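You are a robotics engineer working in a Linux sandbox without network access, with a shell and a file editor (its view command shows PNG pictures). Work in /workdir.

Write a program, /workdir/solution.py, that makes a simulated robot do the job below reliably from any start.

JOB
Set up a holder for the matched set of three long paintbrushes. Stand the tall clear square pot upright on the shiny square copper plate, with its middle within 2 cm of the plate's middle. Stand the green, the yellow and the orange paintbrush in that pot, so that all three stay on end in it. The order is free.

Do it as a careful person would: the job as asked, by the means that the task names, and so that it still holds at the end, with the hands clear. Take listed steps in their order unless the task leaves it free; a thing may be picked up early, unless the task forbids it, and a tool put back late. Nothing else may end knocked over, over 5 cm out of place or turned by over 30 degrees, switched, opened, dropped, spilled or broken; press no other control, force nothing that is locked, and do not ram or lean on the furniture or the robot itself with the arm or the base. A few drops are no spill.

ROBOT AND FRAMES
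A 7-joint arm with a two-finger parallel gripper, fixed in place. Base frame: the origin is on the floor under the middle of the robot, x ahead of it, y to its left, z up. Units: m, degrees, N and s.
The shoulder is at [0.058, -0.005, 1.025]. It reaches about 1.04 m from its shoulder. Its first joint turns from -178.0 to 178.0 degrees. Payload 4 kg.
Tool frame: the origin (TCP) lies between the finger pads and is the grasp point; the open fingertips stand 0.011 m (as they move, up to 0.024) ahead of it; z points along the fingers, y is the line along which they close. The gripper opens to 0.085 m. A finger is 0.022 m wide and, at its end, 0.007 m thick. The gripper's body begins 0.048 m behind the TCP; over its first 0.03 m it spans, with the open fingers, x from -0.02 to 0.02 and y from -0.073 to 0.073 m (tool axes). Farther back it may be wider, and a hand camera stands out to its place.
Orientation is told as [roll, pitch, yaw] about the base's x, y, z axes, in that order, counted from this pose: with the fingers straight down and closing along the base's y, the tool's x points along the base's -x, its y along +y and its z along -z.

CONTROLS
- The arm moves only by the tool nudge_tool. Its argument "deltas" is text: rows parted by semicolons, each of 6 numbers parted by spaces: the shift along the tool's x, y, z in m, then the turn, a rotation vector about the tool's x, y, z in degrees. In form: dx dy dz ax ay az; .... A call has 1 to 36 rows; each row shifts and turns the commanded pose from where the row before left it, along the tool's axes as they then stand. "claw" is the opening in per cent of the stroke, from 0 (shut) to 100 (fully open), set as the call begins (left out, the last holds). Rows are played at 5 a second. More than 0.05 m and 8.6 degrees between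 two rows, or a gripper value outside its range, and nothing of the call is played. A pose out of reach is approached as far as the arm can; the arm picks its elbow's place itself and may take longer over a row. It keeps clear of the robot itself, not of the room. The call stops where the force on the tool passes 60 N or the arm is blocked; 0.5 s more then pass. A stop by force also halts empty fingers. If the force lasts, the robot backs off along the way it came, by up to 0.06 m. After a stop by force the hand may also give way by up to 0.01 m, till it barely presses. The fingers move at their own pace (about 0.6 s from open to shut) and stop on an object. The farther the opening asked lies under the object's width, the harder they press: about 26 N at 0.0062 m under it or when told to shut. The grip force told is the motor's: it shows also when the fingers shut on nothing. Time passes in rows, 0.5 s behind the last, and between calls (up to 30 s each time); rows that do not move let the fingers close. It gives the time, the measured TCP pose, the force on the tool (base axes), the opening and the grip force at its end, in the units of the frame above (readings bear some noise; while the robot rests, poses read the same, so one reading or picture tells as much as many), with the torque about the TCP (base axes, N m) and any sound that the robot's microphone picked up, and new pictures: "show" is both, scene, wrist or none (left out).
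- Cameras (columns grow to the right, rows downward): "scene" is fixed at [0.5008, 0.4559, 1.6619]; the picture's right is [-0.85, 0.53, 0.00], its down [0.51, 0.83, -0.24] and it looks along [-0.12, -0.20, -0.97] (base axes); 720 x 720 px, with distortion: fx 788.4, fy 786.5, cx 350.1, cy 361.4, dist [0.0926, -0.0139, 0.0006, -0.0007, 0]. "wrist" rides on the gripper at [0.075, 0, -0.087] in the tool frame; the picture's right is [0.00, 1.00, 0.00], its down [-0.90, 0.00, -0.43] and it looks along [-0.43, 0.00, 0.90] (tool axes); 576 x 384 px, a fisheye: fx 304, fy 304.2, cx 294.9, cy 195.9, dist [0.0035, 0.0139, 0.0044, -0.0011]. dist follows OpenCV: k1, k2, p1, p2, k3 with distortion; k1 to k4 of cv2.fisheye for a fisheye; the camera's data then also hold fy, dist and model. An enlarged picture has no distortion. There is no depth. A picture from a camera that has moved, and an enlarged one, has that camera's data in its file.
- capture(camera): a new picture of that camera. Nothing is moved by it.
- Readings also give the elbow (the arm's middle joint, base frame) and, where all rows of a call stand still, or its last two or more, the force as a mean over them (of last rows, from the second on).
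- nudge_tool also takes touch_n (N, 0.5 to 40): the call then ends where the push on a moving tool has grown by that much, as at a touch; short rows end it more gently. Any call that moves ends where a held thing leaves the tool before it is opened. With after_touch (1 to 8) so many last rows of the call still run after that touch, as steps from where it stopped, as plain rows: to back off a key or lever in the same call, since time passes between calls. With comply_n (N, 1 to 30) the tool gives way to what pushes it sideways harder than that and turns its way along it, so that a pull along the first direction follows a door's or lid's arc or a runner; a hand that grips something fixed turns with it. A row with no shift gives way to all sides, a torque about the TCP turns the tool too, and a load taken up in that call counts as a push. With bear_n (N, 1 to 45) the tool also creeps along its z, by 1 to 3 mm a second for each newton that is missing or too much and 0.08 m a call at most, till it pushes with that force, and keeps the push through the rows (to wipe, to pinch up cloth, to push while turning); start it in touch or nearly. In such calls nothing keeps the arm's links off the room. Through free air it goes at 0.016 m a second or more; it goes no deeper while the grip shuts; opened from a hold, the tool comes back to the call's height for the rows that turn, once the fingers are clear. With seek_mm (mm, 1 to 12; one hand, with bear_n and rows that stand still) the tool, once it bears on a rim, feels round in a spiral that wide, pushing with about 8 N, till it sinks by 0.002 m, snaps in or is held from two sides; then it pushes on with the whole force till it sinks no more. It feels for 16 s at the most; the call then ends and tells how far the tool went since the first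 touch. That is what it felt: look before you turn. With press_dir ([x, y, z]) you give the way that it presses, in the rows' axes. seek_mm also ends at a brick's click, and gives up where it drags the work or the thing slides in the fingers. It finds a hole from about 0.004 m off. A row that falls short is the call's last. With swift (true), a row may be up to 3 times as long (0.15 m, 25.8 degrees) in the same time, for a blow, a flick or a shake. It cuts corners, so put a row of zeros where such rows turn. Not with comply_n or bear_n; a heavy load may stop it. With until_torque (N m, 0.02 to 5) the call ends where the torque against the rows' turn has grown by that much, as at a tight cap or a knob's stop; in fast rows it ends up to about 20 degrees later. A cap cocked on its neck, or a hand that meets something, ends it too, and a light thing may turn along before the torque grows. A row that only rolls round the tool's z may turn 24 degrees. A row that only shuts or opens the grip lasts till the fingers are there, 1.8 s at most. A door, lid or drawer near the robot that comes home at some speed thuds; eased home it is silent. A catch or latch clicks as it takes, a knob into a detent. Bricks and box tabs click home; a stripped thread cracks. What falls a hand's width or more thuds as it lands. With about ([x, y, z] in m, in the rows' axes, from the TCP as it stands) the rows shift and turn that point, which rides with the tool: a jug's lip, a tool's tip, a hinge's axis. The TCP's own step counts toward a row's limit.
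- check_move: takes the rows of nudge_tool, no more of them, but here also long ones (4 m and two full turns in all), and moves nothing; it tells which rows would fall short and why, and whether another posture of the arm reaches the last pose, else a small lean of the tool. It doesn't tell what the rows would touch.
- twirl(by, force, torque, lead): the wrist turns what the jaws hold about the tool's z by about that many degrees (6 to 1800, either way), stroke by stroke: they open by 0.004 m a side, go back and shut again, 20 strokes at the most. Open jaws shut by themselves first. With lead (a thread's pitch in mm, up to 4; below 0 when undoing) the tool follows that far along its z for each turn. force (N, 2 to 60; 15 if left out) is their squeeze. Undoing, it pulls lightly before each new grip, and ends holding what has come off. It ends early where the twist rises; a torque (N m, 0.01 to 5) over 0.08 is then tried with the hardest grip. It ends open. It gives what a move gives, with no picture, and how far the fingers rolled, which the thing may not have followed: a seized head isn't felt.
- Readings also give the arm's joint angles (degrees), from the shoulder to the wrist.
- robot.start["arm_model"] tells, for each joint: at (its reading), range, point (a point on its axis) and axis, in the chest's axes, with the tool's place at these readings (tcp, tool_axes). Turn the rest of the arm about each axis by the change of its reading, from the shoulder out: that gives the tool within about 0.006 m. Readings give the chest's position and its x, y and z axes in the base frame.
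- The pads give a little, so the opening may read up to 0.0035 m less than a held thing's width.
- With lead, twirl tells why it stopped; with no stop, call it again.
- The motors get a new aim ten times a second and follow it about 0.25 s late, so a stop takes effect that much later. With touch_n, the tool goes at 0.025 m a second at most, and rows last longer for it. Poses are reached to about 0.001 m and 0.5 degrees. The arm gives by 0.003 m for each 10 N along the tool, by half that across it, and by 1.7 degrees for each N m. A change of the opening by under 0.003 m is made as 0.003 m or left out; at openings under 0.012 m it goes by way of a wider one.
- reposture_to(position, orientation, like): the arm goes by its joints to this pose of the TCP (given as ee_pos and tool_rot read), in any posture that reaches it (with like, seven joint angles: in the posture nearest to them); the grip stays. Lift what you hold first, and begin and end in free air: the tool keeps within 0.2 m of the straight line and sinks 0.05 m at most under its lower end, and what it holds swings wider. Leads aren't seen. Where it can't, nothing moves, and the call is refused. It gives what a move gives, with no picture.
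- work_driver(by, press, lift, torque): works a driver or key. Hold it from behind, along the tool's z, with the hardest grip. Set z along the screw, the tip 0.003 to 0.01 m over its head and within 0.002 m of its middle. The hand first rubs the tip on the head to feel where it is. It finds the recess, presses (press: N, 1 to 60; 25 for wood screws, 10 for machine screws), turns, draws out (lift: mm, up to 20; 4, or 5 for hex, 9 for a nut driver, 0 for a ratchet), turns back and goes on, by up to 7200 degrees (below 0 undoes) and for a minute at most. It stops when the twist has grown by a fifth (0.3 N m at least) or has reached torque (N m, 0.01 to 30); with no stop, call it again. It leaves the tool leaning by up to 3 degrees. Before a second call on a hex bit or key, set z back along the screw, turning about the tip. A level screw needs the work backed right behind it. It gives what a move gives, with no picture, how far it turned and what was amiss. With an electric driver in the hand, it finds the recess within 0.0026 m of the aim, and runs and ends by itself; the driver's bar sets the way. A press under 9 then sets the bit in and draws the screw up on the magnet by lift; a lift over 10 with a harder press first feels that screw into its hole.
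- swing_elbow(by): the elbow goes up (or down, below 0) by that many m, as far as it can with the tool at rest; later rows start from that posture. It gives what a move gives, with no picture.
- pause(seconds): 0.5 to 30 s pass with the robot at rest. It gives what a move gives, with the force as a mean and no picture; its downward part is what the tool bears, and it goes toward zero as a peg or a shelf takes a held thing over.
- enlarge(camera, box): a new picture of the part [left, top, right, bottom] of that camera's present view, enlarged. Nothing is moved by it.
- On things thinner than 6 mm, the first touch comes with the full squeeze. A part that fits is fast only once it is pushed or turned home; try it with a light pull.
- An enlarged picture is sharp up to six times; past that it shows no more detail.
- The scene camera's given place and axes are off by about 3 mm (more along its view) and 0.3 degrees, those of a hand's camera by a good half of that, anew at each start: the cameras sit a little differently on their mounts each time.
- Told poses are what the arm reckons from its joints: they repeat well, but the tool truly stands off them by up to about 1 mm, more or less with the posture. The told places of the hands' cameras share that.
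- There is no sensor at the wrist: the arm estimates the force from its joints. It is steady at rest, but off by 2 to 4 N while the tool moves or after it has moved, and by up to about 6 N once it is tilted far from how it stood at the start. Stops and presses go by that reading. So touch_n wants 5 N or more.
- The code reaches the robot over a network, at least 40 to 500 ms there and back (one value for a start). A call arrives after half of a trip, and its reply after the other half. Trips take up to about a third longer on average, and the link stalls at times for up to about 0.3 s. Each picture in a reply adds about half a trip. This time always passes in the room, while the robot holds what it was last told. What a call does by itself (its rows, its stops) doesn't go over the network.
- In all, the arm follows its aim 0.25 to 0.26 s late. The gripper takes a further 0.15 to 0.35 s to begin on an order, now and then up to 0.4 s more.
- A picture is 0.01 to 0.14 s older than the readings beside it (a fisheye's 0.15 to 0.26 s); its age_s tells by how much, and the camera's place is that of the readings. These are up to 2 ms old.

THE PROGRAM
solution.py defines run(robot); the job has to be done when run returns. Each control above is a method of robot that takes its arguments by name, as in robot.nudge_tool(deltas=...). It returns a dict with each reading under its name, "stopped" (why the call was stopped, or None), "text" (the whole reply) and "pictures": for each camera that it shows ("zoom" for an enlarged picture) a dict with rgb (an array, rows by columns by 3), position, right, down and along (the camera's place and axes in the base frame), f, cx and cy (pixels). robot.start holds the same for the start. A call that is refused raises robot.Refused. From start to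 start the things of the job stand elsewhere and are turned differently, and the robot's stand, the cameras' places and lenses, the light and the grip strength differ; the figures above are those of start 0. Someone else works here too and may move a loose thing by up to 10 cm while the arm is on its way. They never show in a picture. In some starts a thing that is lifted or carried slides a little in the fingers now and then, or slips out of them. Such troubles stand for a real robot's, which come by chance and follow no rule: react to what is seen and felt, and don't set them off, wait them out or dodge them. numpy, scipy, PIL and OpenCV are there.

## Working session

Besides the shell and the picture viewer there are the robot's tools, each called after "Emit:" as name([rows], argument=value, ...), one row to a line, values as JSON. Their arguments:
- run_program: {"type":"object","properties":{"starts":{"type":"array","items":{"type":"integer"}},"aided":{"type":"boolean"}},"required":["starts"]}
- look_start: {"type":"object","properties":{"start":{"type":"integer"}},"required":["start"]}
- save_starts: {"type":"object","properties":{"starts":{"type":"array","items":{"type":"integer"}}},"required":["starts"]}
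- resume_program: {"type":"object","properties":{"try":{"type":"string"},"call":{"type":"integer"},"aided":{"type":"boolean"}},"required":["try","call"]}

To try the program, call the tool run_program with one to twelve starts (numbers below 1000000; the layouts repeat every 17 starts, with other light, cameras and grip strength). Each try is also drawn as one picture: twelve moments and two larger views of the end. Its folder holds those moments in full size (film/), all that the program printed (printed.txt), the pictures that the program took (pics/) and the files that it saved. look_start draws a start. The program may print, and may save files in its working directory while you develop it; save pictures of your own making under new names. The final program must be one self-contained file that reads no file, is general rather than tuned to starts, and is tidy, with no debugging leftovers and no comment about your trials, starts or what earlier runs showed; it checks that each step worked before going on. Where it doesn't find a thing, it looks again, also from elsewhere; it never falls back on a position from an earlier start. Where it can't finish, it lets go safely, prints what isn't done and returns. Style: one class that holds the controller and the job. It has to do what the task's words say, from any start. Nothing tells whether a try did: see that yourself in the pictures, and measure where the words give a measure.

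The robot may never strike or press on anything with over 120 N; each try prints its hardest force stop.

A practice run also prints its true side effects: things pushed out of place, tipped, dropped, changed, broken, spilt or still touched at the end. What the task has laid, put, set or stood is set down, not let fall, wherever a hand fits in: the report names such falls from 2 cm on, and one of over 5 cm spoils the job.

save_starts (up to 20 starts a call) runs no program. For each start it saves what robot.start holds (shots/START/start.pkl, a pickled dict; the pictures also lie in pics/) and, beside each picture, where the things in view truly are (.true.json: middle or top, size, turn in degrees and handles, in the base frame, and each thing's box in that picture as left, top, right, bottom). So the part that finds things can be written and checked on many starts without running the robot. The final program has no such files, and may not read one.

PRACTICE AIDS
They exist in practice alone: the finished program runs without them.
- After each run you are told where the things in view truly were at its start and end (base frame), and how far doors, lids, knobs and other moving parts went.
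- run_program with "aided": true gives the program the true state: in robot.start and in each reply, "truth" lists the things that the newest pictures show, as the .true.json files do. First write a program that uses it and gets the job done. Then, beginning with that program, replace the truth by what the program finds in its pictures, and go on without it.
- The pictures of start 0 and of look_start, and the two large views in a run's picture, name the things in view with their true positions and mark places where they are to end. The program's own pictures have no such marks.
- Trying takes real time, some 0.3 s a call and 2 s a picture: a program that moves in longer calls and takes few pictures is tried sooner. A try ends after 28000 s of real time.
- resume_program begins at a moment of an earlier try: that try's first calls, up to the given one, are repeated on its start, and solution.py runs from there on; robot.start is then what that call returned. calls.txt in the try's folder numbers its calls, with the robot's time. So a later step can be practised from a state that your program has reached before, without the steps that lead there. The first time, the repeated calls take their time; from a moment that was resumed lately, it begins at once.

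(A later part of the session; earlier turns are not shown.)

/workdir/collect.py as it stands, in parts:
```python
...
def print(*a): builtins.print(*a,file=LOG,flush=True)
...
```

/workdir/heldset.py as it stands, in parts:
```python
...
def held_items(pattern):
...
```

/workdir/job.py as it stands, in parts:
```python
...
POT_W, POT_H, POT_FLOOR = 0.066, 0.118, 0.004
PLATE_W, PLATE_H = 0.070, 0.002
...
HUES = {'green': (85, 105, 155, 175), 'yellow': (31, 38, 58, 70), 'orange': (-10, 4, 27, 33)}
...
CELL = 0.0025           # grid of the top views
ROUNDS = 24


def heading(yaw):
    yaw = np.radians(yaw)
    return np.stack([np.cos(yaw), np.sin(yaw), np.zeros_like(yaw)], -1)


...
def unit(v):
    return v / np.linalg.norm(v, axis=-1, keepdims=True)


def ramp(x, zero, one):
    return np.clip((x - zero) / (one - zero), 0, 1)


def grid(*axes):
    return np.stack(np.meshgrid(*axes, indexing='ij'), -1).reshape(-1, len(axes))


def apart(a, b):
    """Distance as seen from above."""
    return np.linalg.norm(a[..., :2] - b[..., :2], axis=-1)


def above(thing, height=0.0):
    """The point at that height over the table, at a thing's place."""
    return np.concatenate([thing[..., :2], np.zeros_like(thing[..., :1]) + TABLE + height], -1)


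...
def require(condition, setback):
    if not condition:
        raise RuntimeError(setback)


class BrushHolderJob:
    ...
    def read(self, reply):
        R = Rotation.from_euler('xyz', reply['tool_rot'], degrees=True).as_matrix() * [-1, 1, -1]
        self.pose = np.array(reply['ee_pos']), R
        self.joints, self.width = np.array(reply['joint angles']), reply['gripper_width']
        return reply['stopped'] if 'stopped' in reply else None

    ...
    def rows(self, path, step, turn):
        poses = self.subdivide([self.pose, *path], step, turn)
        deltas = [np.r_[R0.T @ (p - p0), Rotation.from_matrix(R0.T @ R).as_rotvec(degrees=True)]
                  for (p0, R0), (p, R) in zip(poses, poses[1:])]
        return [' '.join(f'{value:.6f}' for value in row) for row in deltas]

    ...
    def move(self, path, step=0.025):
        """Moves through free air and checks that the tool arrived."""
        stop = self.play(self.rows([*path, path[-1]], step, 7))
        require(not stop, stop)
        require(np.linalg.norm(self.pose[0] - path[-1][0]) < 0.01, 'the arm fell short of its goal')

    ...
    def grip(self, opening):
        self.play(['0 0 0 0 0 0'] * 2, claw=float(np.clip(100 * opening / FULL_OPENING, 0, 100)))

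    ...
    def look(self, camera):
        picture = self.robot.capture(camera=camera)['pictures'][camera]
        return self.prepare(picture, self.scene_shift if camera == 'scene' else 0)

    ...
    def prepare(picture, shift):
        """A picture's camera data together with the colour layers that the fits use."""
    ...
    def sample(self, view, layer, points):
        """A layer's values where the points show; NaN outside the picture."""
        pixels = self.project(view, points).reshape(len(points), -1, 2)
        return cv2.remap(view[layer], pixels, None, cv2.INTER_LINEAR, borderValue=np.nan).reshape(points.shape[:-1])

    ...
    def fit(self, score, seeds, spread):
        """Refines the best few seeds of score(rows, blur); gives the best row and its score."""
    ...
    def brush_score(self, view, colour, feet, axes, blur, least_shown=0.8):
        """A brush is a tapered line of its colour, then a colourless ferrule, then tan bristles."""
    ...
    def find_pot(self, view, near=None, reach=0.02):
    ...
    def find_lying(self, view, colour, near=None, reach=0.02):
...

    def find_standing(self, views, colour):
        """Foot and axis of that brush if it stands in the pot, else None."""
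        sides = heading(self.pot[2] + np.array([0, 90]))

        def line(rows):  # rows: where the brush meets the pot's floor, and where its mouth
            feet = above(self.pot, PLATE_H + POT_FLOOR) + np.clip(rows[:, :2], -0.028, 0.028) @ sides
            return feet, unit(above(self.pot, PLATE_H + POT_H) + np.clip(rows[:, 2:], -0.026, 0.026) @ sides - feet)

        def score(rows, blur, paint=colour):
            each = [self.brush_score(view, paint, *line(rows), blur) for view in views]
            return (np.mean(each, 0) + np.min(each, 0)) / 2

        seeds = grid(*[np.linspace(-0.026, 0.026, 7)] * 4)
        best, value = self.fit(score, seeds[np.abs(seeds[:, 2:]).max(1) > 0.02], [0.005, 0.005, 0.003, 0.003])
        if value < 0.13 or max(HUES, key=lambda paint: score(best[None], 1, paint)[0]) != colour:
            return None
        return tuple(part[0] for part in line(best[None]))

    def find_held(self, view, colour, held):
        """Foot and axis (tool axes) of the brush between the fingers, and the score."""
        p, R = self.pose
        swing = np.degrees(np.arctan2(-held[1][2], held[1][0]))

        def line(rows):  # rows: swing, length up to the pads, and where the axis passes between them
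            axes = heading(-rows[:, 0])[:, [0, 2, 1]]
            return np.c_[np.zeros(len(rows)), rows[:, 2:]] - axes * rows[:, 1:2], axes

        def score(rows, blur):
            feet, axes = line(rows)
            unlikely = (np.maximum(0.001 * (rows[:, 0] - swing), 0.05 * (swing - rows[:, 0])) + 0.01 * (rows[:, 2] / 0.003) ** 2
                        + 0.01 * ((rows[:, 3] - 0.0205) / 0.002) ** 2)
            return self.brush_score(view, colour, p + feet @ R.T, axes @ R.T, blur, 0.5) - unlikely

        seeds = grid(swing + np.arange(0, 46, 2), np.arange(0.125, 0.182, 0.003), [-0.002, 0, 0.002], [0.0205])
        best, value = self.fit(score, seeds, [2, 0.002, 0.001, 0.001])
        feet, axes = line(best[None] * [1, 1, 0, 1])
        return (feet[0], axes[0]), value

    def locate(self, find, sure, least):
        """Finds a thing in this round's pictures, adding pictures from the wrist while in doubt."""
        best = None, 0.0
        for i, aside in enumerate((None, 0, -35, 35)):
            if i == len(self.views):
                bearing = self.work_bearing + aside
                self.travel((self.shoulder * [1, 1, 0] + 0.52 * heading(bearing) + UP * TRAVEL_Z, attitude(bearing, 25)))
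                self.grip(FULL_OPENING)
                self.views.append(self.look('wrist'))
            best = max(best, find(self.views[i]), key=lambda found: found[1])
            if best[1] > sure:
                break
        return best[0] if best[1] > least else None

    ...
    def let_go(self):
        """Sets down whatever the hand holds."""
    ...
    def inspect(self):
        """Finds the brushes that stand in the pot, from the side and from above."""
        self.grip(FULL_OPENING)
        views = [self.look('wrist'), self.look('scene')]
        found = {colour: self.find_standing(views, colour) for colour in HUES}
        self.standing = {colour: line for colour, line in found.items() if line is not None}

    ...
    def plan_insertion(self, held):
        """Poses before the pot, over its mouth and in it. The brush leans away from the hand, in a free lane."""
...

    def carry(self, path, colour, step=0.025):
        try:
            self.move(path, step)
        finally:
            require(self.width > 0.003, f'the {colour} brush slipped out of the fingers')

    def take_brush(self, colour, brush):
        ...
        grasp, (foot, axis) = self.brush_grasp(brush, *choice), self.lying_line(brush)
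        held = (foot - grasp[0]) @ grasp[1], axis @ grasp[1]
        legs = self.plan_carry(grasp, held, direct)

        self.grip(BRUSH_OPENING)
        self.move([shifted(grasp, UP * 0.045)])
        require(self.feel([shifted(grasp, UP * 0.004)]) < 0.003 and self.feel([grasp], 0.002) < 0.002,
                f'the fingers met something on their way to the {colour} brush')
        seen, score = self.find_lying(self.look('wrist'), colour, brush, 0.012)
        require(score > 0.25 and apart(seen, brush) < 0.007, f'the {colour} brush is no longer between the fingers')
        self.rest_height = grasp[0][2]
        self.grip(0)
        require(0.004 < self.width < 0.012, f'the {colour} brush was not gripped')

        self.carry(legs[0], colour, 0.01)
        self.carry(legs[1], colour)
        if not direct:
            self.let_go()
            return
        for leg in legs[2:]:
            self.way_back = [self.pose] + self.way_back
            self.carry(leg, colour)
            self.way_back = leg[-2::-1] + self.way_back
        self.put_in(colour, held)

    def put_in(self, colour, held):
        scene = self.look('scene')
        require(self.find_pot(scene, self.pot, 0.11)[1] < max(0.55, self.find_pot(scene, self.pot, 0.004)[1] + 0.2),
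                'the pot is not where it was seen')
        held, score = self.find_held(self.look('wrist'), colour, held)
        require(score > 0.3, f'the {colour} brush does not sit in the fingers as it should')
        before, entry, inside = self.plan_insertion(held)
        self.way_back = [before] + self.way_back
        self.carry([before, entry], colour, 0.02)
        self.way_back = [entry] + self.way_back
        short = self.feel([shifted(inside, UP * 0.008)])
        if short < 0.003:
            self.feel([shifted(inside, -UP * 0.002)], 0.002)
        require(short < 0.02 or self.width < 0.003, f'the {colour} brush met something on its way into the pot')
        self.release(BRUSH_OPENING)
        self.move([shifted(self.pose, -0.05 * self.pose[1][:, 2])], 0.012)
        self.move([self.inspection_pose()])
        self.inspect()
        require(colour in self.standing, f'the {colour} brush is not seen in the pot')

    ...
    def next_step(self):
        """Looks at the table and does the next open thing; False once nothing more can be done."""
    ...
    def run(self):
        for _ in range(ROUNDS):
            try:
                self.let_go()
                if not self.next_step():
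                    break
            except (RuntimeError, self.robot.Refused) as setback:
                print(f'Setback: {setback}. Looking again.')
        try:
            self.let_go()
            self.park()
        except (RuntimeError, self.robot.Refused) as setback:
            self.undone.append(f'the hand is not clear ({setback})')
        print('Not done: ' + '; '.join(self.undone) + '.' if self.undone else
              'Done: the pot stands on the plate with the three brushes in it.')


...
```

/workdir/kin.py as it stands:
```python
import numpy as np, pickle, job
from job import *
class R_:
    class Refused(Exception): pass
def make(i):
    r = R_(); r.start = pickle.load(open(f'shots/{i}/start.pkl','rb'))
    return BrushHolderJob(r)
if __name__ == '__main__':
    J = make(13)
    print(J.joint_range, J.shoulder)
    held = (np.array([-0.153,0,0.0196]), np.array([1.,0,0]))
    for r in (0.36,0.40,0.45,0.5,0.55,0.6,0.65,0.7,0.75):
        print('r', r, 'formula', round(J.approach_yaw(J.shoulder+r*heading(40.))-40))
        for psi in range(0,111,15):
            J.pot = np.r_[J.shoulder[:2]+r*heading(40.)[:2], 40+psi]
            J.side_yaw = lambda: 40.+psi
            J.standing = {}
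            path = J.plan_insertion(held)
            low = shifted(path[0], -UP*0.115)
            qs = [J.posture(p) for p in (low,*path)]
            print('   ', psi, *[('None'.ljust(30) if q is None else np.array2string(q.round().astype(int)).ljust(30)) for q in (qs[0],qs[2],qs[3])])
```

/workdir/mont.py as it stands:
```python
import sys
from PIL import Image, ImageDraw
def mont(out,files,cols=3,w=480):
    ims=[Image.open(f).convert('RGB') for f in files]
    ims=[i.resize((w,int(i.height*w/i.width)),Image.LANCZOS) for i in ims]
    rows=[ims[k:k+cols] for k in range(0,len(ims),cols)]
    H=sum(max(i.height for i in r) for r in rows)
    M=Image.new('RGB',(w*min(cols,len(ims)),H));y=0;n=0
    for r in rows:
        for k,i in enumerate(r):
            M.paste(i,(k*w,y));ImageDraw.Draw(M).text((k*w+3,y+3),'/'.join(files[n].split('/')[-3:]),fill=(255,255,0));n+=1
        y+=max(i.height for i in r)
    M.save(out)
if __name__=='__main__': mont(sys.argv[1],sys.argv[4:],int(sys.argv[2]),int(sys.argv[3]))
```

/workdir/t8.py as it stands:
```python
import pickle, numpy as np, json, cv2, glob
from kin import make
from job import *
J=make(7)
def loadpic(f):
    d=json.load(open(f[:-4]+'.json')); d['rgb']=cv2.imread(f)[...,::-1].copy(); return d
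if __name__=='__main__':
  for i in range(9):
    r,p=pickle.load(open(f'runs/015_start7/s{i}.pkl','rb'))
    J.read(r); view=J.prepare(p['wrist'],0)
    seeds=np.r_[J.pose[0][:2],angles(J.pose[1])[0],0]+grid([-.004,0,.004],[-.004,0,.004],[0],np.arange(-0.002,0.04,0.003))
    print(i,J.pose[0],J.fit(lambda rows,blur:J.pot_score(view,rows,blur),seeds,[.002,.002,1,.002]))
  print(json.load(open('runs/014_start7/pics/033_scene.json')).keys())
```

```bash
cd /workdir && python3 - <<'EOF'
s=open('job.py').read()
a=s.index('    def find_held(')
b=s.index('    def locate(')
s=s[:a]+'''    def find_slide(self, view, colour, held):
        """How far a brush has moved toward its foot from where it should be held (foot and axis in tool axes)."""
        p, R = self.pose

        def score(rows, blur):  # rows: the slide, and a shift toward one finger
            feet = p + (held[0] - held[1] * rows[:, :1] + rows[:, 1:] * [0, 1, 0]) @ R.T
            return self.brush_score(view, colour, feet, np.tile(R @ held[1], (len(rows), 1)), blur, 0.5)

        best, value = self.fit(score, grid(np.arange(-0.02, 0.021, 0.002), np.arange(-0.006, 0.007, 0.002)), [0.002, 0.001])
        return best[0], value

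'''+s[b:]
open('job.py','w').write(s)
EOF
cat > t12.py <<'EOF'
from heldset import *
from kin import make
J=make(0)
def tool(pic):
    y=np.array(pic['right']); a=np.array(pic['along']); d=np.array(pic['down'])
    x=unit(-0.90*d-0.43*a); z=np.cross(x,y); R=np.c_[x,y,z]
    return np.array(pic['position'])-R@[0.075,0,-0.087],R
held=(np.array([-0.153,0,0.0196]),np.array([1.,0,0]))
for it in held_items('runs/01[246]_start*'):
    o=[]
    for f in (it['prev'],it['file']):
        pic=loadpic(f); J.pose=tool(pic)
        o.append(J.find_slide(J.prepare(pic,0),it['colour'],held))
    print(it['file'][5:-10],it['colour'],'%.1f (%.2f) -> %.1f (%.2f)  diff %.1f'%(o[0][0]*1e3,o[0][1],o[1][0]*1e3,o[1][1],(o[1][0]-o[0][0])*1e3))
EOF
python3 t12.py; ls runs/016_start5/pics | grep png | sed -n 28,75p | tr '\n' ' '; echo;  ls runs/016_start6/pics | grep png | sed -n 14,45p | tr '\n' ' '
```

```text
012_start0/pics/054 yellow -0.4 (0.90) -> -0.5 (0.86)  diff -0.1
012_start0/pics/090 orange 1.2 (0.92) -> 1.3 (0.82)  diff 0.1
012_start0/pics/126 green 0.6 (0.95) -> 0.6 (0.84)  diff -0.0
014_start13/pics/055 orange -0.6 (0.97) -> 5.5 (0.80)  diff 6.1
014_start13/pics/092 yellow 1.3 (0.90) -> 0.6 (0.94)  diff -0.7
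014_start13/pics/158 green -0.1 (0.91) -> 0.6 (0.94)  diff 0.7
014_start2/pics/054 green 0.6 (0.91) -> -0.8 (0.93)  diff -1.3
014_start2/pics/107 orange 0.6 (0.92) -> 0.5 (0.78)  diff -0.1
014_start2/pics/141 yellow 1.4 (0.89) -> 0.5 (0.90)  diff -0.9
014_start7/pics/055 yellow -1.5 (0.89) -> -2.5 (0.89)  diff -1.0
014_start7/pics/092 orange 0.6 (0.90) -> 0.5 (0.91)  diff -0.1
014_start7/pics/128 green -0.7 (0.91) -> -1.0 (0.88)  diff -0.4
014_start9/pics/055 yellow -1.1 (0.92) -> 0.6 (0.89)  diff 1.6
014_start9/pics/092 green 0.6 (0.93) -> 0.5 (0.93)  diff -0.0
014_start9/pics/128 orange 0.6 (0.95) -> 0.6 (0.84)  diff -0.0
016_start1/pics/093 green -0.9 (0.94) -> 2.4 (0.89)  diff 3.4
016_start1/pics/152 yellow 0.8 (0.92) -> 0.6 (0.89)  diff -0.2
016_start1/pics/186 orange 0.6 (0.88) -> 0.6 (0.86)  diff -0.0
016_start3/pics/071 green 0.6 (0.87) -> 0.5 (0.84)  diff -0.1
016_start4/pics/071 orange -0.6 (0.93) -> 3.6 (0.88)  diff 4.2
016_start4/pics/107 green 1.2 (0.95) -> 1.4 (0.93)  diff 0.2
016_start4/pics/144 yellow 0.7 (0.97) -> 0.6 (0.92)  diff -0.1
016_start5/pics/100 green 0.6 (0.83) -> -0.1 (0.82)  diff -0.7
016_start5/pics/187 yellow 2.2 (0.80) -> 2.7 (0.79)  diff 0.5
016_start5/pics/240 orange 0.7 (0.83) -> 2.5 (0.76)  diff 1.8
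016_start6/pics/096 orange -0.9 (0.82) -> -1.7 (0.77)  diff -0.9
016_start6/pics/132 yellow -0.4 (0.82) -> -1.2 (0.83)  diff -0.8
016_start6/pics/165 green -0.8 (0.87) -> -1.4 (0.84)  diff -0.7
016_start7/pics/073 yellow -1.2 (0.88) -> -0.7 (0.87)  diff 0.5
016_start7/pics/109 orange 0.6 (0.90) -> 8.9 (-0.01)  diff 8.3
016_start7/pics/157 green -0.7 (0.91) -> 0.5 (0.88)  diff 1.2
016_start7/pics/189 orange 0.8 (0.93) -> 4.6 (0.60)  diff 3.8
111_scene.png 116_scene.png 120_wrist.png 125_wrist.png 129_wrist.png 131_wrist.png 134_wrist.png 136_wrist.png 138_wrist.png 143_wrist.png 148_scene.png 152_wrist.png 153_scene.png 159_wrist.png 163_wrist.png 168_wrist.png 172_wrist.png 179_wrist.png 186_scene.png 187_wrist.png 196_wrist.png 197_scene.png 201_scene.png 205_wrist.png 206_scene.png 212_wrist.png 217_wrist.png 221_wrist.png 225_wrist.png 232_wrist.png 239_scene.png 240_wrist.png 248_wrist.png 249_scene.png 253_scene.png 257_wrist.png 258_scene.png 263_wrist.png 267_wrist.png 272_wrist.png 
039_wrist.png 044_wrist.png 050_scene.png 055_wrist.png 063_wrist.png 075_scene.png 080_wrist.png 087_wrist.png 095_scene.png 096_wrist.png 106_wrist.png 107_scene.png 112_scene.png 116_wrist.png 123_wrist.png 131_scene.png 132_wrist.png 141_wrist.png 142_scene.png 146_scene.png 150_wrist.png 157_wrist.png 164_scene.png 165_wrist.png 174_wrist.png 175_scene.png 179_scene.png 183_wrist.png 187_wrist.png 192_wrist.png 195_scene.png 199_wrist.png 
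```

```bash
cd /workdir && python3 mont.py v/a.png 3 600 runs/016_start5/pics/{196_wrist,248_wrist}.png runs/016_start6/pics/141_wrist.png runs/016_start5/pics/{197_scene,206_scene}.png runs/016_start6/pics/146_scene.png
```

```text
(no output)
```

View /workdir/v/a.png

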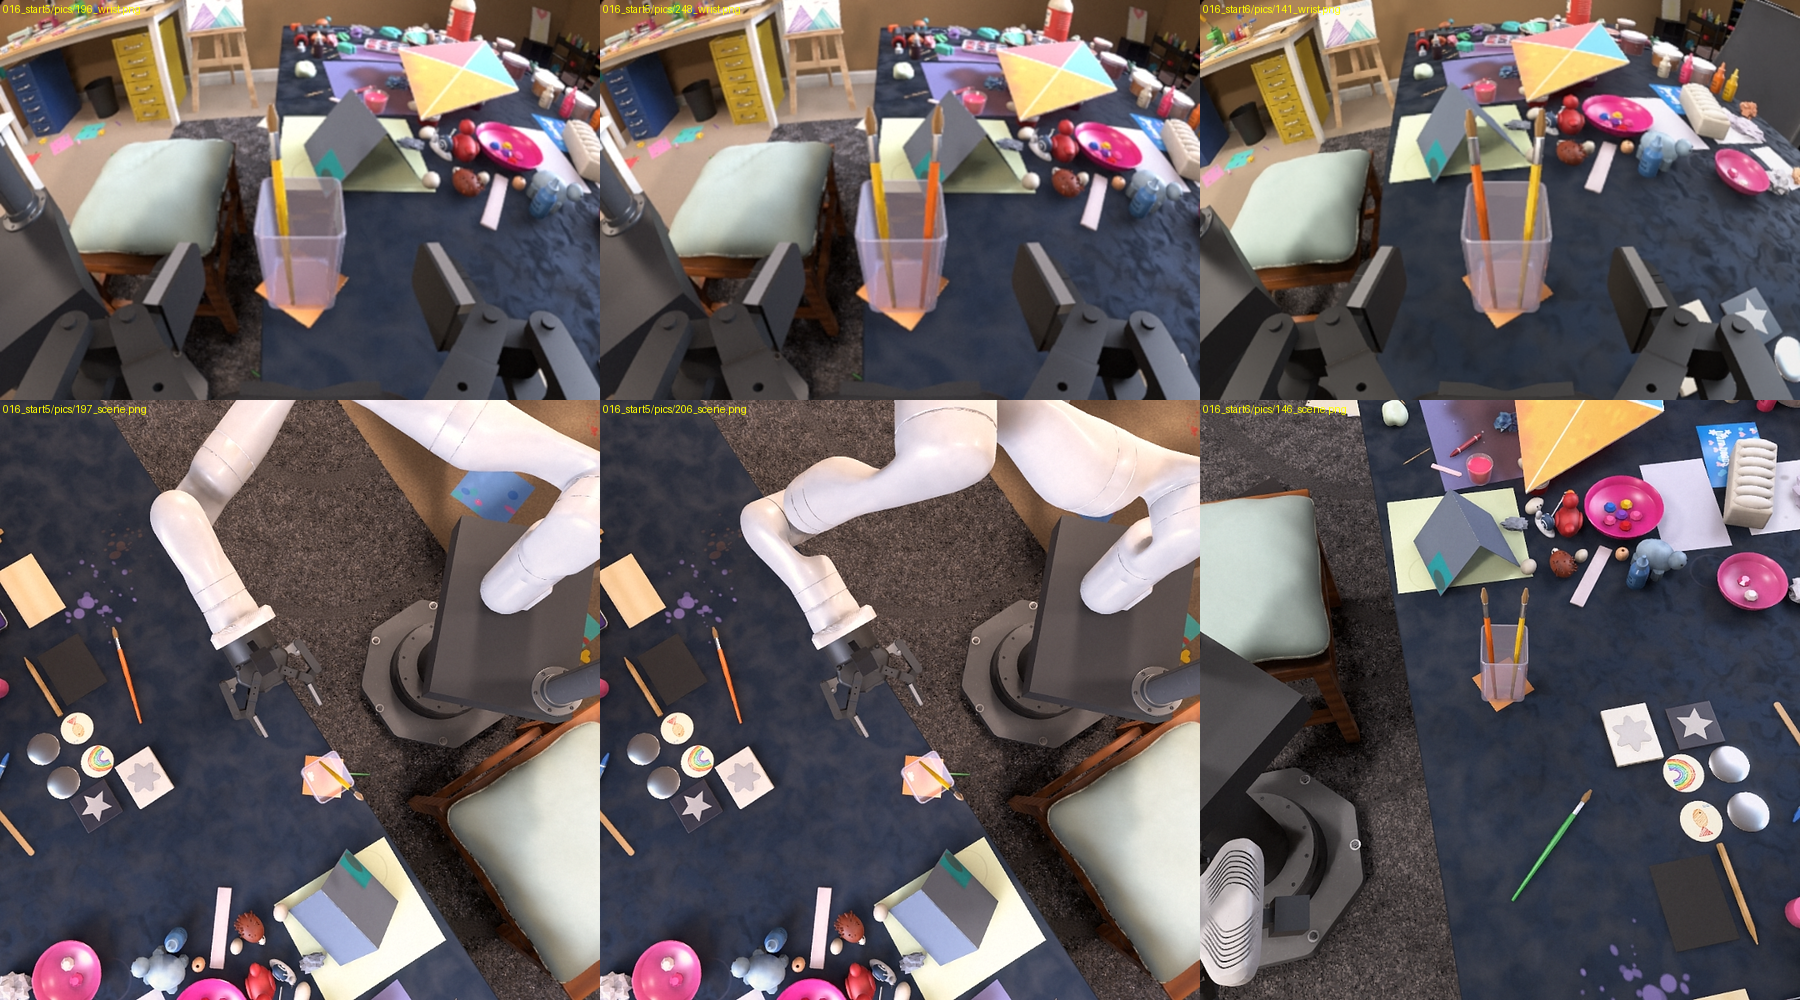

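```bash
cd /workdir && cat > t13.py <<'EOF'
from heldset import *
from kin import make
J=make(0)
for run in sorted(glob.glob('runs/01[246]_start*')):
    log=open(run+'/log.txt').read().split('\n')
    files=sorted(glob.glob(run+'/pics/*.png'))
    pairs=[(a,b) for a,b in zip(files[2:],files[3:]) if 'wrist' in a and 'scene' in b and int(b[-13:-10])-int(a[-13:-10])==1]
    idx=[i for i,l in enumerate(log) if "find_standing ['green']" in l]
    if len(idx)!=len(pairs): print(run,'mismatch',len(idx),len(pairs)); continue
    o=[]
    for i,(a,b) in zip(idx,pairs):
        v=J.prepare(loadpic(a),0)
        for l in log[i:i+3]:
            c=re.search(r"'(\w+)'",l)[1]
            m=re.search(r'\(\[(.*?)\], \[(.*?)\]\)',l)
            if m:
                f,ax=np.array(m[1].split(),float),np.array(m[2].split(),float)
                o.append('%s%.2f'%(c[0],J.brush_score(v,c,f[None],ax[None],1)[0]))
        o.append('|')
    print(run,' '.join(o))
EOF
python3 t13.py
```

```text
runs/012_start0 y0.45 o0.28 | y0.44 o0.41 | g0.48 y0.43 o0.44 |
runs/012_start13 
runs/014_start13 o0.40 | y0.39 o0.37 | y0.27 o0.29 | g0.26 y0.34 o0.29 |
runs/014_start2 mismatch 3 2
runs/014_start7 y0.38 | y0.38 o0.29 | g0.33 y0.40 o0.35 |
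runs/014_start9 y0.53 o0.29 | g0.50 y0.54 o0.23 | g0.50 y0.57 o0.58 |
runs/016_start1 g0.43 y0.00 | g0.43 y0.44 | g0.41 y0.41 o0.41 |
runs/016_start3 |
runs/016_start4 o0.26 | g0.34 o0.31 | g0.31 y0.35 o0.35 |
runs/016_start5 | | y0.22 o0.23 | y0.24 o0.21 | y0.24 o0.22 | y0.23 o0.18 |
runs/016_start6 o0.61 | y0.50 o0.60 | g0.32 |
runs/016_start7 y0.34 | g0.36 y0.34 | g0.36 y0.37 o0.38 |
```

```bash
cd /workdir && sed -e "s|o.append('%s%.2f'%(c\[0\],J.brush_score(v,c,f\[None\],ax\[None\],1)\[0\]))|o.append(c[0]+'('+','.join('%.2f'%np.nanmean(J.sample(v,k,f+ax*np.linspace(.122,.138,8)[:,None])) for k in HUES)+')')|" t13.py > t14.py && python3 t14.py
```

```text
runs/012_start0 y(0.00,0.79,0.00) o(0.00,0.64,0.00) | y(0.00,0.73,0.00) o(0.00,0.00,0.64) | g(0.22,0.00,0.00) y(0.00,0.53,0.00) o(0.00,0.00,0.52) |
runs/012_start13 
runs/014_start13 o(0.00,0.00,0.55) | y(0.00,0.48,0.00) o(0.00,0.00,0.42) | y(0.00,0.49,0.00) o(0.00,0.00,0.41) | g(0.24,0.00,0.00) y(0.00,0.60,0.00) o(0.01,0.08,0.00) |
runs/014_start2 mismatch 3 2
runs/014_start7 y(0.00,0.69,0.00) | y(0.00,0.65,0.00) o(0.00,0.00,0.60) | g(0.33,0.00,0.00) y(0.00,0.64,0.00) o(0.00,0.00,0.65) |
runs/014_start9 y(0.00,0.45,0.00) o(0.00,0.51,0.00) | g(0.22,0.00,0.00) y(0.00,0.41,0.00) o(0.00,0.45,0.00) | g(0.24,0.00,0.00) y(0.00,0.44,0.00) o(0.00,0.00,0.55) |
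runs/016_start1 g(0.33,0.00,0.00) y(0.00,0.00,0.00) | g(0.29,0.00,0.00) y(0.00,0.59,0.00) | g(0.28,0.00,0.00) y(0.00,0.64,0.00) o(0.00,0.00,0.53) |
runs/016_start3 |
runs/016_start4 o(0.00,0.00,0.50) | g(0.26,0.00,0.00) o(0.00,0.00,0.58) | g(0.29,0.00,0.00) y(0.00,0.55,0.00) o(0.00,0.00,0.56) |
runs/016_start5 | | y(0.00,0.82,0.00) o(0.00,0.41,0.00) | y(0.00,0.73,0.00) o(0.00,0.42,0.00) | y(0.00,0.77,0.00) o(0.00,0.69,0.00) | y(0.00,0.64,0.00) o(0.00,0.55,0.00) |
runs/016_start6 o(0.00,0.00,0.81) | y(0.00,0.68,0.00) o(0.00,0.00,0.78) | g(0.00,0.04,0.03) |
runs/016_start7 y(0.00,0.67,0.00) | g(0.36,0.00,0.00) y(0.00,0.68,0.00) | g(0.36,0.00,0.00) y(0.00,0.66,0.00) o(0.00,0.00,0.67) |
```

```bash
cd /workdir && python3 - <<'EOF'
s=open('job.py').read()
def rep(a,b):
    global s
    assert s.count(a)==1,(s.count(a),a)
    s=s.replace(a,b)
rep('''        def score(rows, blur, paint=colour):
            each = [self.brush_score(view, paint, *line(rows), blur) for view in views]
            return (np.mean(each, 0) + np.min(each, 0)) / 2

        seeds = grid(*[np.linspace(-0.026, 0.026, 7)] * 4)
        best, value = self.fit(score, seeds[np.abs(seeds[:, 2:]).max(1) > 0.02], [0.005, 0.005, 0.003, 0.003])
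        if value < 0.13 or max(HUES, key=lambda paint: score(best[None], 1, paint)[0]) != colour:
            return None
        return tuple(part[0] for part in line(best[None]))
''','''        def score(rows, blur):  # the pot tints what is in it, so the colour is judged above its rim
            feet, axes = line(rows)
            each = [self.brush_score(view, colour, feet, axes, blur) for view in views]
            paint = self.sample(views[0], colour, feet[:, None] + axes[:, None] * np.linspace(0.122, 0.138, 6)[:, None])
            return (np.mean(each, 0) + np.min(each, 0)) / 2 * (0.25 + 0.75 * ramp(np.nan_to_num(paint).mean(1), 0.02, 0.15))

        seeds = grid(*[np.linspace(-0.026, 0.026, 7)] * 4)
        best, value = self.fit(score, seeds[np.abs(seeds[:, 2:]).max(1) > 0.02], [0.005, 0.005, 0.003, 0.003])
        return tuple(part[0] for part in line(best[None])) if value > 0.13 else None
''')
rep('''    def carry(self, path, colour, step=0.025):
        try:
            self.move(path, step)
        finally:
            require(self.width > 0.003, f'the {colour} brush slipped out of the fingers')
''','''    def carry(self, path, colour, step=0.025):
        try:
            self.move(path, step)
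        finally:
            require(self.width > 0.006, f'the {colour} brush slipped from its grip')
''')
rep('''        seen, score = self.find_lying(self.look('wrist'), colour, brush, 0.012)
        require(score > 0.25 and apart(seen, brush) < 0.007, f'the {colour} brush is no longer between the fingers')
        self.rest_height = grasp[0][2]
        self.grip(0)
        require(0.004 < self.width < 0.012, f'the {colour} brush was not gripped')
''','''        seen, score = self.find_lying(self.look('wrist'), colour, brush, 0.012)
        require(score > 0.25 and apart(seen, brush) < 0.007, f'the {colour} brush is no longer between the fingers')
        self.rest_height = grasp[0][2]
        self.grip(0)
        require(0.006 < self.width < 0.012, f'the {colour} brush was not gripped')
        seat = self.find_slide(self.look('wrist'), colour, held)
''')
rep("self.put_in(colour, held)\n","self.put_in(colour, held, seat)\n")
rep('''    def put_in(self, colour, held):
''','''    def put_in(self, colour, held, seat):
        """Lowers the brush into the pot, provided that it still sits in the fingers as when it was gripped."""
''')
rep('''        held, score = self.find_held(self.look('wrist'), colour, held)
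        require(score > 0.3, f'the {colour} brush does not sit in the fingers as it should')
        before, entry, inside = self.plan_insertion(held)
        self.way_back = [before] + self.way_back
        self.carry([before, entry], colour, 0.02)
''','''        slide, score = self.find_slide(self.look('wrist'), colour, held)
        require(abs(slide - seat[0]) < 0.003 and score > 0.75 * seat[1], f'the {colour} brush has shifted in the fingers')
        before, entry, inside = self.plan_insertion(held)
        self.way_back = [before] + self.way_back
        self.carry([entry], colour, 0.02)
''')
rep('''        for _ in range(ROUNDS):
            try:
                self.let_go()
                if not self.next_step():
                    break
            except (RuntimeError, self.robot.Refused) as setback:
                print(f'Setback: {setback}. Looking again.')
''','''        setbacks = 0
        for _ in range(ROUNDS):
            try:
                self.let_go()
                if setbacks == PATIENCE or not self.next_step():
                    break
                setbacks = 0
            except (RuntimeError, self.robot.Refused) as setback:
                print(f'Setback: {setback}.')
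                setbacks += 1
''')
rep("ROUNDS = 24\n","ROUNDS, PATIENCE = 30, 10  # rounds in all, and setbacks in a row, before giving up\n")
open('job.py','w').write(s)
d=open('devtail.py').read()
d=d.replace("find_held","find_slide")
open('devtail.py','w').write(d)
EOF
cat > t15.py <<'EOF'
from heldset import *
from kin import make
import sys
J=make(0)
fit=J.fit; last=[0]
def f2(*a):
    r=fit(*a); last[0]=r[1]; return r
J.fit=f2
for run in sorted(glob.glob(sys.argv[1])):
    log=open(run+'/log.txt').read().split('\n')
    files=sorted(glob.glob(run+'/pics/*.png'))
    pairs=[(a,b) for a,b in zip(files[2:],files[3:]) if 'wrist' in a and 'scene' in b and int(b[-13:-10])-int(a[-13:-10])<=2 and loadpic(a)['position'][2]>.98 and loadpic(a)['along'][2]>-.8]
    idx=[i for i,l in enumerate(log) if "find_standing ['green']" in l]
    if len(idx)!=len(pairs): print(run,'mismatch',len(idx),len(pairs)); continue
    o=[]
    for i,(a,b) in zip(idx,pairs):
        l=[l for l in log[:i] if 'find_pot []' in l][-1]
        J.pot=np.array(re.search(r'\(\[(.*?)\]',l)[1].split(),float)
        w,s=J.prepare(loadpic(a),0),J.prepare(loadpic(b),0)
        ps,sc=J.find_pot(s,J.pot)
        if sc>.5: s['position'][:2]+=J.pot[:2]-ps[:2]
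        for c in HUES:
            r=J.find_standing([w,s],c); o.append('%s%.2f'%(c[0].upper() if r else c[0],last[0]))
        o.append('|')
    print(run,' '.join(o))
EOF
python3 t15.py 'runs/01[246]_start*'; cat job.py devtail.py > solution.py
```

```text
runs/012_start0 g0.00 Y0.53 o0.08 | g0.00 Y0.51 O0.40 | G0.55 Y0.53 O0.47 |
runs/012_start13 
runs/014_start13 g0.00 y0.00 O0.44 | g0.00 Y0.46 O0.40 | g0.00 Y0.41 O0.27 | G0.34 Y0.43 O0.29 |
runs/014_start2 G0.47 y0.01 o0.02 | G0.38 y0.00 O0.39 | G0.43 Y0.43 O0.40 |
runs/014_start7 g0.00 Y0.40 o0.03 | g0.00 Y0.45 O0.41 | G0.40 Y0.44 O0.41 |
runs/014_start9 g0.00 Y0.54 o0.09 | G0.52 Y0.53 o0.07 | G0.53 Y0.57 O0.57 |
runs/016_start1 G0.45 y0.04 o0.03 | G0.48 Y0.55 o0.03 | G0.44 Y0.47 O0.44 |
runs/016_start3 g0.00 y0.00 o0.01 |
runs/016_start4 g0.00 y0.00 O0.25 | G0.34 y0.01 O0.40 | G0.37 Y0.36 O0.40 |
runs/016_start5 g0.00 y0.03 o0.02 | g0.00 y0.01 o0.02 | g0.00 Y0.25 o0.03 | g0.00 Y0.28 o0.11 | g0.00 Y0.23 o0.04 | g0.00 Y0.25 o0.07 |
runs/016_start6 g0.00 y0.00 O0.61 | g0.00 Y0.50 O0.59 | g0.00 y0.00 o0.02 |
runs/016_start7 g0.00 Y0.44 o0.02 | G0.44 Y0.43 o0.03 | G0.45 Y0.43 O0.39 |
```

```bash
cd /workdir && python3 - <<'EOF'
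s=open('job.py').read()
a=s.index('    def find_standing(')
b=s.index('    def find_slide(')
s=s[:a]+'''    def find_standing(self, side, top, colour):
        """Foot and axis of that brush if it stands in the pot, else None. The view from the side decides;
        the one from the top helps to tell how it leans."""
        sides = heading(self.pot[2] + np.array([0, 90]))

        def line(rows):  # rows: where the brush meets the pot's floor, and where its mouth
            feet = above(self.pot, PLATE_H + POT_FLOOR) + np.clip(rows[:, :2], -0.028, 0.028) @ sides
            return feet, unit(above(self.pot, PLATE_H + POT_H) + np.clip(rows[:, 2:], -0.026, 0.026) @ sides - feet)

        def score(rows, blur, help_from_top=0.5):  # the pot tints what is in it, so the colour is judged above its rim
            feet, axes = line(rows)
            paint = self.sample(side, colour, feet[:, None] + axes[:, None] * np.linspace(0.122, 0.138, 6)[:, None])
            shape = self.brush_score(side, colour, feet, axes, blur) + help_from_top * self.brush_score(top, colour, feet, axes, blur)
            return shape * (0.2 + 0.8 * ramp(np.nan_to_num(paint).mean(1), 0.02, 0.15))

        seeds = grid(*[np.linspace(-0.026, 0.026, 7)] * 4)
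        best, _ = self.fit(score, seeds[np.abs(seeds[:, 2:]).max(1) > 0.02], [0.005, 0.005, 0.003, 0.003])
        return tuple(part[0] for part in line(best[None])) if score(best[None], 1, 0)[0] > 0.12 else None

'''+s[b:]
s=s.replace('''        views = [self.look('wrist'), self.look('scene')]
        found = {colour: self.find_standing(views, colour) for colour in HUES}
''','''        side, top = self.look('wrist'), self.look('scene')
        found = {colour: self.find_standing(side, top, colour) for colour in HUES}
''')
open('job.py','w').write(s)
t=open('t15.py').read()
t=t.replace("last[0]=r[1]; return r","last[0]=a[0](r[0][None],1,0)[0] if len(r[0])==4 else 0; return r").replace("J.find_standing([w,s],c)","J.find_standing(w,s,c)")
open('t15.py','w').write(t)
EOF
python3 t15.py 'runs/01[246]_start*'
```

```text
runs/012_start0 g0.00 Y0.45 O0.18 | g0.00 Y0.42 O0.69 | G0.47 Y0.42 O0.52 |
runs/012_start13 
runs/014_start13 g0.00 y0.01 O0.63 | g0.01 Y0.37 O0.65 | g0.00 Y0.30 O0.63 | G0.24 Y0.35 O0.37 |
runs/014_start2 G0.40 y0.00 o-0.00 | G0.36 y0.01 O0.69 | G0.36 Y0.30 O0.64 |
runs/014_start7 g0.00 Y0.34 o0.08 | g0.00 Y0.37 O0.29 | G0.62 Y0.37 O0.34 |
runs/014_start9 g0.00 Y0.57 O0.12 | G0.65 Y0.53 o0.11 | G0.54 Y0.60 O0.60 |
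runs/016_start1 G0.42 y0.00 o0.00 | G0.45 Y0.45 o0.00 | G0.45 Y0.40 O0.44 |
runs/016_start3 g0.00 y0.00 o0.00 |
runs/016_start4 g0.00 y0.01 O0.52 | G0.24 y0.00 O0.41 | G0.34 Y0.39 O0.44 |
runs/016_start5 g0.00 y0.00 o0.00 | g0.00 y-0.00 o-0.01 | g0.00 Y0.49 O0.27 | g0.00 Y0.38 o0.05 | g0.00 Y0.35 O0.68 | g0.00 Y0.35 O0.62 |
runs/016_start6 g0.00 y0.01 O0.60 | g0.00 Y0.57 O0.59 | G0.71 y0.01 o0.01 |
runs/016_start7 g0.00 Y0.33 o0.07 | G0.35 Y0.33 o0.00 | G0.36 Y0.32 O0.61 |
```

```bash
cd /workdir && sed -i 's/score(best\[None\], 1, 0)\[0\] > 0.12/score(best[None], 1, 0)[0] > 0.18/' job.py && cat job.py devtail.py > solution.py && python3 -c "import solution"; rm -f log.txt
```

```text
(no output)
```

Emit:
run_program(starts=[3,5,6,8,10,11,12])

```text
start 3: the program ran to its end; ended at 356 s after 194 calls; force stops 0; side effects: none; picture: runs/017_start3/film.png
truly, at the start (base frame, m): clear brush pot middle [0.277, 0.355, 0.779], turned -134.0 degrees; copper plate middle [0.339, 0.414, 0.721], turned -112.0 degrees; paintbrush middle [0.287, 0.259, 0.725], turned -43.0 degrees; clear pot top [0.277, 0.355, 0.724], turned -134.0 degrees; paintbrush middle [0.582, 0.138, 0.725], turned -86.0 degrees; paintbrush middle [0.469, 0.305, 0.725], turned 123.0 degrees; wet plaster plaque middle [0.53, 0.437, 0.724], turned -45.0 degrees; rainbow picture disc middle [0.621, 0.426, 0.721], turned -45.0 degrees; folded card middle [0.137, 0.581, 0.767], turned -33.0 degrees; dry clay piece middle [0.242, 0.613, 0.73], turned -95.0 degrees; powdered star tile middle [0.601, 0.502, 0.722], turned -45.0 degrees; fish picture disc middle [0.672, 0.375, 0.721], turned -45.0 degrees; clay hedgehog middle [0.283, 0.649, 0.733], turned 145.0 degrees
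truly, at the end (base frame, m): clear brush pot middle [0.336, 0.415, 0.781], turned -139.0 degrees; copper plate middle [0.339, 0.415, 0.721], turned -112.0 degrees; paintbrush middle [0.345, 0.439, 0.812], turned 116.0 degrees; clear pot top [0.336, 0.415, 0.726], turned -139.0 degrees; paintbrush middle [0.322, 0.419, 0.812], turned 138.0 degrees; paintbrush middle [0.312, 0.41, 0.812], turned 147.0 degrees
Setback: the green brush is no longer between the fingers.
Setback: the yellow brush has shifted in the fingers.
Setback: the yellow brush slipped from its grip.
Done: the pot stands on the plate with the three brushes in it.

start 5: the program ran to its end; ended at 322 s after 146 calls; force stops 0; side effects: none; picture: runs/017_start5/film.png
truly, at the start (base frame, m): clear brush pot middle [0.37, 0.547, 0.779], turned 159.0 degrees; copper plate middle [0.321, 0.406, 0.721], turned 7.0 degrees; paintbrush middle [0.504, 0.42, 0.724], turned -37.0 degrees; clear pot top [0.37, 0.547, 0.724], turned 159.0 degrees; paintbrush middle [0.486, 0.219, 0.725], turned -38.0 degrees; paintbrush middle [0.714, 0.296, 0.725], turned -60.0 degrees
truly, at the end (base frame, m): clear brush pot middle [0.318, 0.407, 0.781], turned 132.0 degrees; copper plate middle [0.321, 0.406, 0.721], turned 7.0 degrees; paintbrush middle [0.298, 0.405, 0.812], turned 145.0 degrees; clear pot top [0.318, 0.407, 0.726], turned 132.0 degrees; paintbrush middle [0.328, 0.432, 0.812], turned 122.0 degrees; paintbrush middle [0.714, 0.296, 0.725], turned -60.0 degrees
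Setback: the pot is no longer between the fingers.
Setback: the yellow brush has shifted in the fingers.
Done: the pot stands on the plate with the three brushes in it.

start 6: the program ran to its end; ended at 333 s after 155 calls; force stops 0; side effects: none; picture: runs/017_start6/film.png
truly, at the start (base frame, m): clear brush pot middle [0.561, 0.593, 0.779], turned 154.0 degrees; copper plate middle [0.395, 0.405, 0.721], turned 156.0 degrees; paintbrush middle [0.41, 0.314, 0.725], turned 56.0 degrees; clear pot top [0.561, 0.593, 0.724], turned 154.0 degrees; paintbrush middle [0.625, 0.166, 0.725], turned 58.0 degrees; paintbrush middle [0.509, 0.41, 0.725], turned -33.0 degrees; wet plaster plaque middle [0.601, 0.437, 0.724], turned -45.0 degrees; rainbow picture disc middle [0.691, 0.426, 0.721], turned -45.0 degrees; folded card middle [0.208, 0.581, 0.767], turned -33.0 degrees; fish picture disc middle [0.742, 0.375, 0.721], turned -45.0 degrees; powdered star tile middle [0.672, 0.502, 0.722], turned -45.0 degrees; dry clay piece middle [0.312, 0.613, 0.73], turned -95.0 degrees; scratch art board middle [0.779, 0.27, 0.721], turned -45.0 degrees
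truly, at the end (base frame, m): clear brush pot middle [0.396, 0.406, 0.781], turned 122.0 degrees; copper plate middle [0.395, 0.405, 0.721], turned 156.0 degrees; paintbrush middle [0.383, 0.412, 0.812], turned 126.0 degrees; clear pot top [0.396, 0.406, 0.726], turned 122.0 degrees; paintbrush middle [0.406, 0.427, 0.812], turned 111.0 degrees; paintbrush middle [0.372, 0.405, 0.812], turned 134.0 degrees
Done: the pot stands on the plate with the three brushes in it.

start 8: the program ran to its end; ended at 264 s after 137 calls; force stops 0; side effects: none; picture: runs/017_start8/film.png
truly, at the start (base frame, m): clear brush pot middle [0.481, 0.526, 0.779], turned 72.0 degrees; copper plate middle [0.255, 0.442, 0.721], turned 39.0 degrees; paintbrush middle [0.389, 0.197, 0.725], turned 130.0 degrees; clear pot top [0.481, 0.526, 0.724], turned 72.0 degrees; paintbrush middle [0.618, 0.249, 0.725], turned 22.0 degrees; paintbrush middle [0.505, 0.354, 0.725], turned -49.0 degrees; folded card middle [0.172, 0.546, 0.767], turned -33.0 degrees; green paper middle [0.141, 0.566, 0.72], its own corners [[-0.009, 0.562, 0.72], [0.123, 0.417, 0.72], [0.291, 0.57, 0.72], [0.159, 0.715, 0.72]], 100% lying open; dry clay piece middle [0.277, 0.577, 0.73], turned -95.0 degrees; crumpled tissue middle [0.206, 0.642, 0.726], turned 31.0 degrees; clay hedgehog middle [0.319, 0.614, 0.733], turned 145.0 degrees; clay snail middle [0.254, 0.668, 0.738], turned 155.0 degrees; slime cup middle [0.096, 0.701, 0.737], turned -45.0 degrees; spatula middle [0.036, 0.682, 0.721], turned 10.0 degrees; dry clay piece middle [0.215, 0.696, 0.728], turned -95.0 degrees; clay duck middle [0.284, 0.695, 0.749], turned 120.0 degrees
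truly, at the end (base frame, m): clear brush pot middle [0.254, 0.442, 0.781], turned 53.0 degrees; copper plate middle [0.255, 0.442, 0.721], turned 39.0 degrees; paintbrush middle [0.256, 0.464, 0.812], turned 137.0 degrees; clear pot top [0.254, 0.442, 0.726], turned 53.0 degrees; paintbrush middle [0.239, 0.442, 0.812], turned 149.0 degrees; paintbrush middle [0.231, 0.431, 0.812], turned 158.0 degrees
Done: the pot stands on the plate with the three brushes in it.

start 10: the program ran to its end; ended at 252 s after 138 calls; force stops 0; side effects: none; picture: runs/017_start10/film.png
truly, at the start (base frame, m): clear brush pot middle [0.445, 0.557, 0.779], turned -57.0 degrees; copper plate middle [0.325, 0.515, 0.721], turned -124.0 degrees; paintbrush middle [0.653, 0.11, 0.725], turned -83.0 degrees; clear pot top [0.445, 0.557, 0.724], turned -57.0 degrees; paintbrush middle [0.604, 0.415, 0.725], turned 129.0 degrees; paintbrush middle [0.667, 0.272, 0.725], turned 123.0 degrees; folded card middle [0.243, 0.617, 0.767], turned -33.0 degrees; green paper middle [0.212, 0.636, 0.72], its own corners [[0.062, 0.633, 0.72], [0.194, 0.488, 0.72], [0.362, 0.64, 0.72], [0.23, 0.785, 0.72]], 100% lying open; dry clay piece middle [0.348, 0.648, 0.73], turned -95.0 degrees; crumpled tissue middle [0.277, 0.713, 0.726], turned 31.0 degrees; clay hedgehog middle [0.389, 0.684, 0.733], turned 145.0 degrees; spatula middle [0.107, 0.752, 0.721], turned 10.0 degrees; slime cup middle [0.167, 0.772, 0.737], turned -45.0 degrees; clay snail middle [0.325, 0.738, 0.738], turned 155.0 degrees; toothpick middle [0.042, 0.75, 0.721], turned -107.0 degrees; dry clay piece middle [0.285, 0.767, 0.728], turned -95.0 degrees
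truly, at the end (base frame, m): clear brush pot middle [0.325, 0.517, 0.781], turned -50.0 degrees; copper plate middle [0.325, 0.515, 0.721], turned -124.0 degrees; paintbrush middle [0.318, 0.527, 0.812], turned 132.0 degrees; clear pot top [0.325, 0.517, 0.726], turned -50.0 degrees; paintbrush middle [0.301, 0.512, 0.812], turned 145.0 degrees; paintbrush middle [0.334, 0.54, 0.812], turned 119.0 degrees
Done: the pot stands on the plate with the three brushes in it.

start 11: the program ran to its end; ended at 411 s after 204 calls; force stops 0; side effects: none; picture: runs/017_start11/film.png
truly, at the start (base frame, m): clear brush pot middle [0.468, 0.505, 0.779], turned -24.0 degrees; copper plate middle [0.262, 0.417, 0.721], turned -89.0 degrees; paintbrush middle [0.44, 0.219, 0.725], turned -72.0 degrees; clear pot top [0.468, 0.505, 0.724], turned -24.0 degrees; paintbrush middle [0.637, 0.192, 0.725], turned -132.0 degrees; paintbrush middle [0.44, 0.374, 0.725], turned -35.0 degrees
truly, at the end (base frame, m): clear brush pot middle [0.258, 0.418, 0.781], turned -37.0 degrees; copper plate middle [0.262, 0.417, 0.721], turned -89.0 degrees; paintbrush middle [0.262, 0.443, 0.812], turned 132.0 degrees; clear pot top [0.258, 0.418, 0.726], turned -37.0 degrees; paintbrush middle [0.239, 0.414, 0.812], turned 150.0 degrees; paintbrush middle [0.234, 0.407, 0.812], turned 153.0 degrees
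Setback: the orange brush is not where it was seen.
Not done: the orange brush is not in the pot and was not found.

start 12: the program ran to its end; ended at 244 s after 138 calls; force stops 0; side effects: none; picture: runs/017_start12/film.png
truly, at the start (base frame, m): clear brush pot middle [0.539, 0.62, 0.779], turned -24.0 degrees; copper plate middle [0.418, 0.449, 0.721], turned 76.0 degrees; paintbrush middle [0.422, 0.299, 0.725], turned -34.0 degrees; clear pot top [0.539, 0.62, 0.724], turned -24.0 degrees; paintbrush middle [0.603, 0.181, 0.725], turned -121.0 degrees; paintbrush middle [0.751, 0.253, 0.725], turned 148.0 degrees; folded card middle [0.243, 0.617, 0.767], turned -33.0 degrees; green paper middle [0.212, 0.636, 0.72], its own corners [[0.062, 0.633, 0.72], [0.194, 0.488, 0.72], [0.362, 0.64, 0.72], [0.23, 0.785, 0.72]], 100% lying open; dry clay piece middle [0.348, 0.648, 0.73], turned -95.0 degrees; spatula middle [0.107, 0.752, 0.721], turned 10.0 degrees; crumpled tissue middle [0.277, 0.713, 0.726], turned 31.0 degrees; toothpick middle [0.042, 0.75, 0.721], turned -107.0 degrees; slime cup middle [0.167, 0.772, 0.737], turned -45.0 degrees; clay snail middle [0.325, 0.738, 0.738], turned 155.0 degrees; clay hedgehog middle [0.389, 0.684, 0.733], turned 145.0 degrees; dry clay piece middle [0.285, 0.767, 0.728], turned -95.0 degrees
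truly, at the end (base frame, m): clear brush pot middle [0.418, 0.449, 0.781], turned -60.0 degrees; copper plate middle [0.418, 0.449, 0.721], turned 76.0 degrees; paintbrush middle [0.395, 0.45, 0.812], turned 131.0 degrees; clear pot top [0.418, 0.449, 0.726], turned -60.0 degrees; paintbrush middle [0.429, 0.469, 0.812], turned 109.0 degrees; paintbrush middle [0.412, 0.46, 0.812], turned 118.0 degrees
Done: the pot stands on the plate with the three brushes in it.
```

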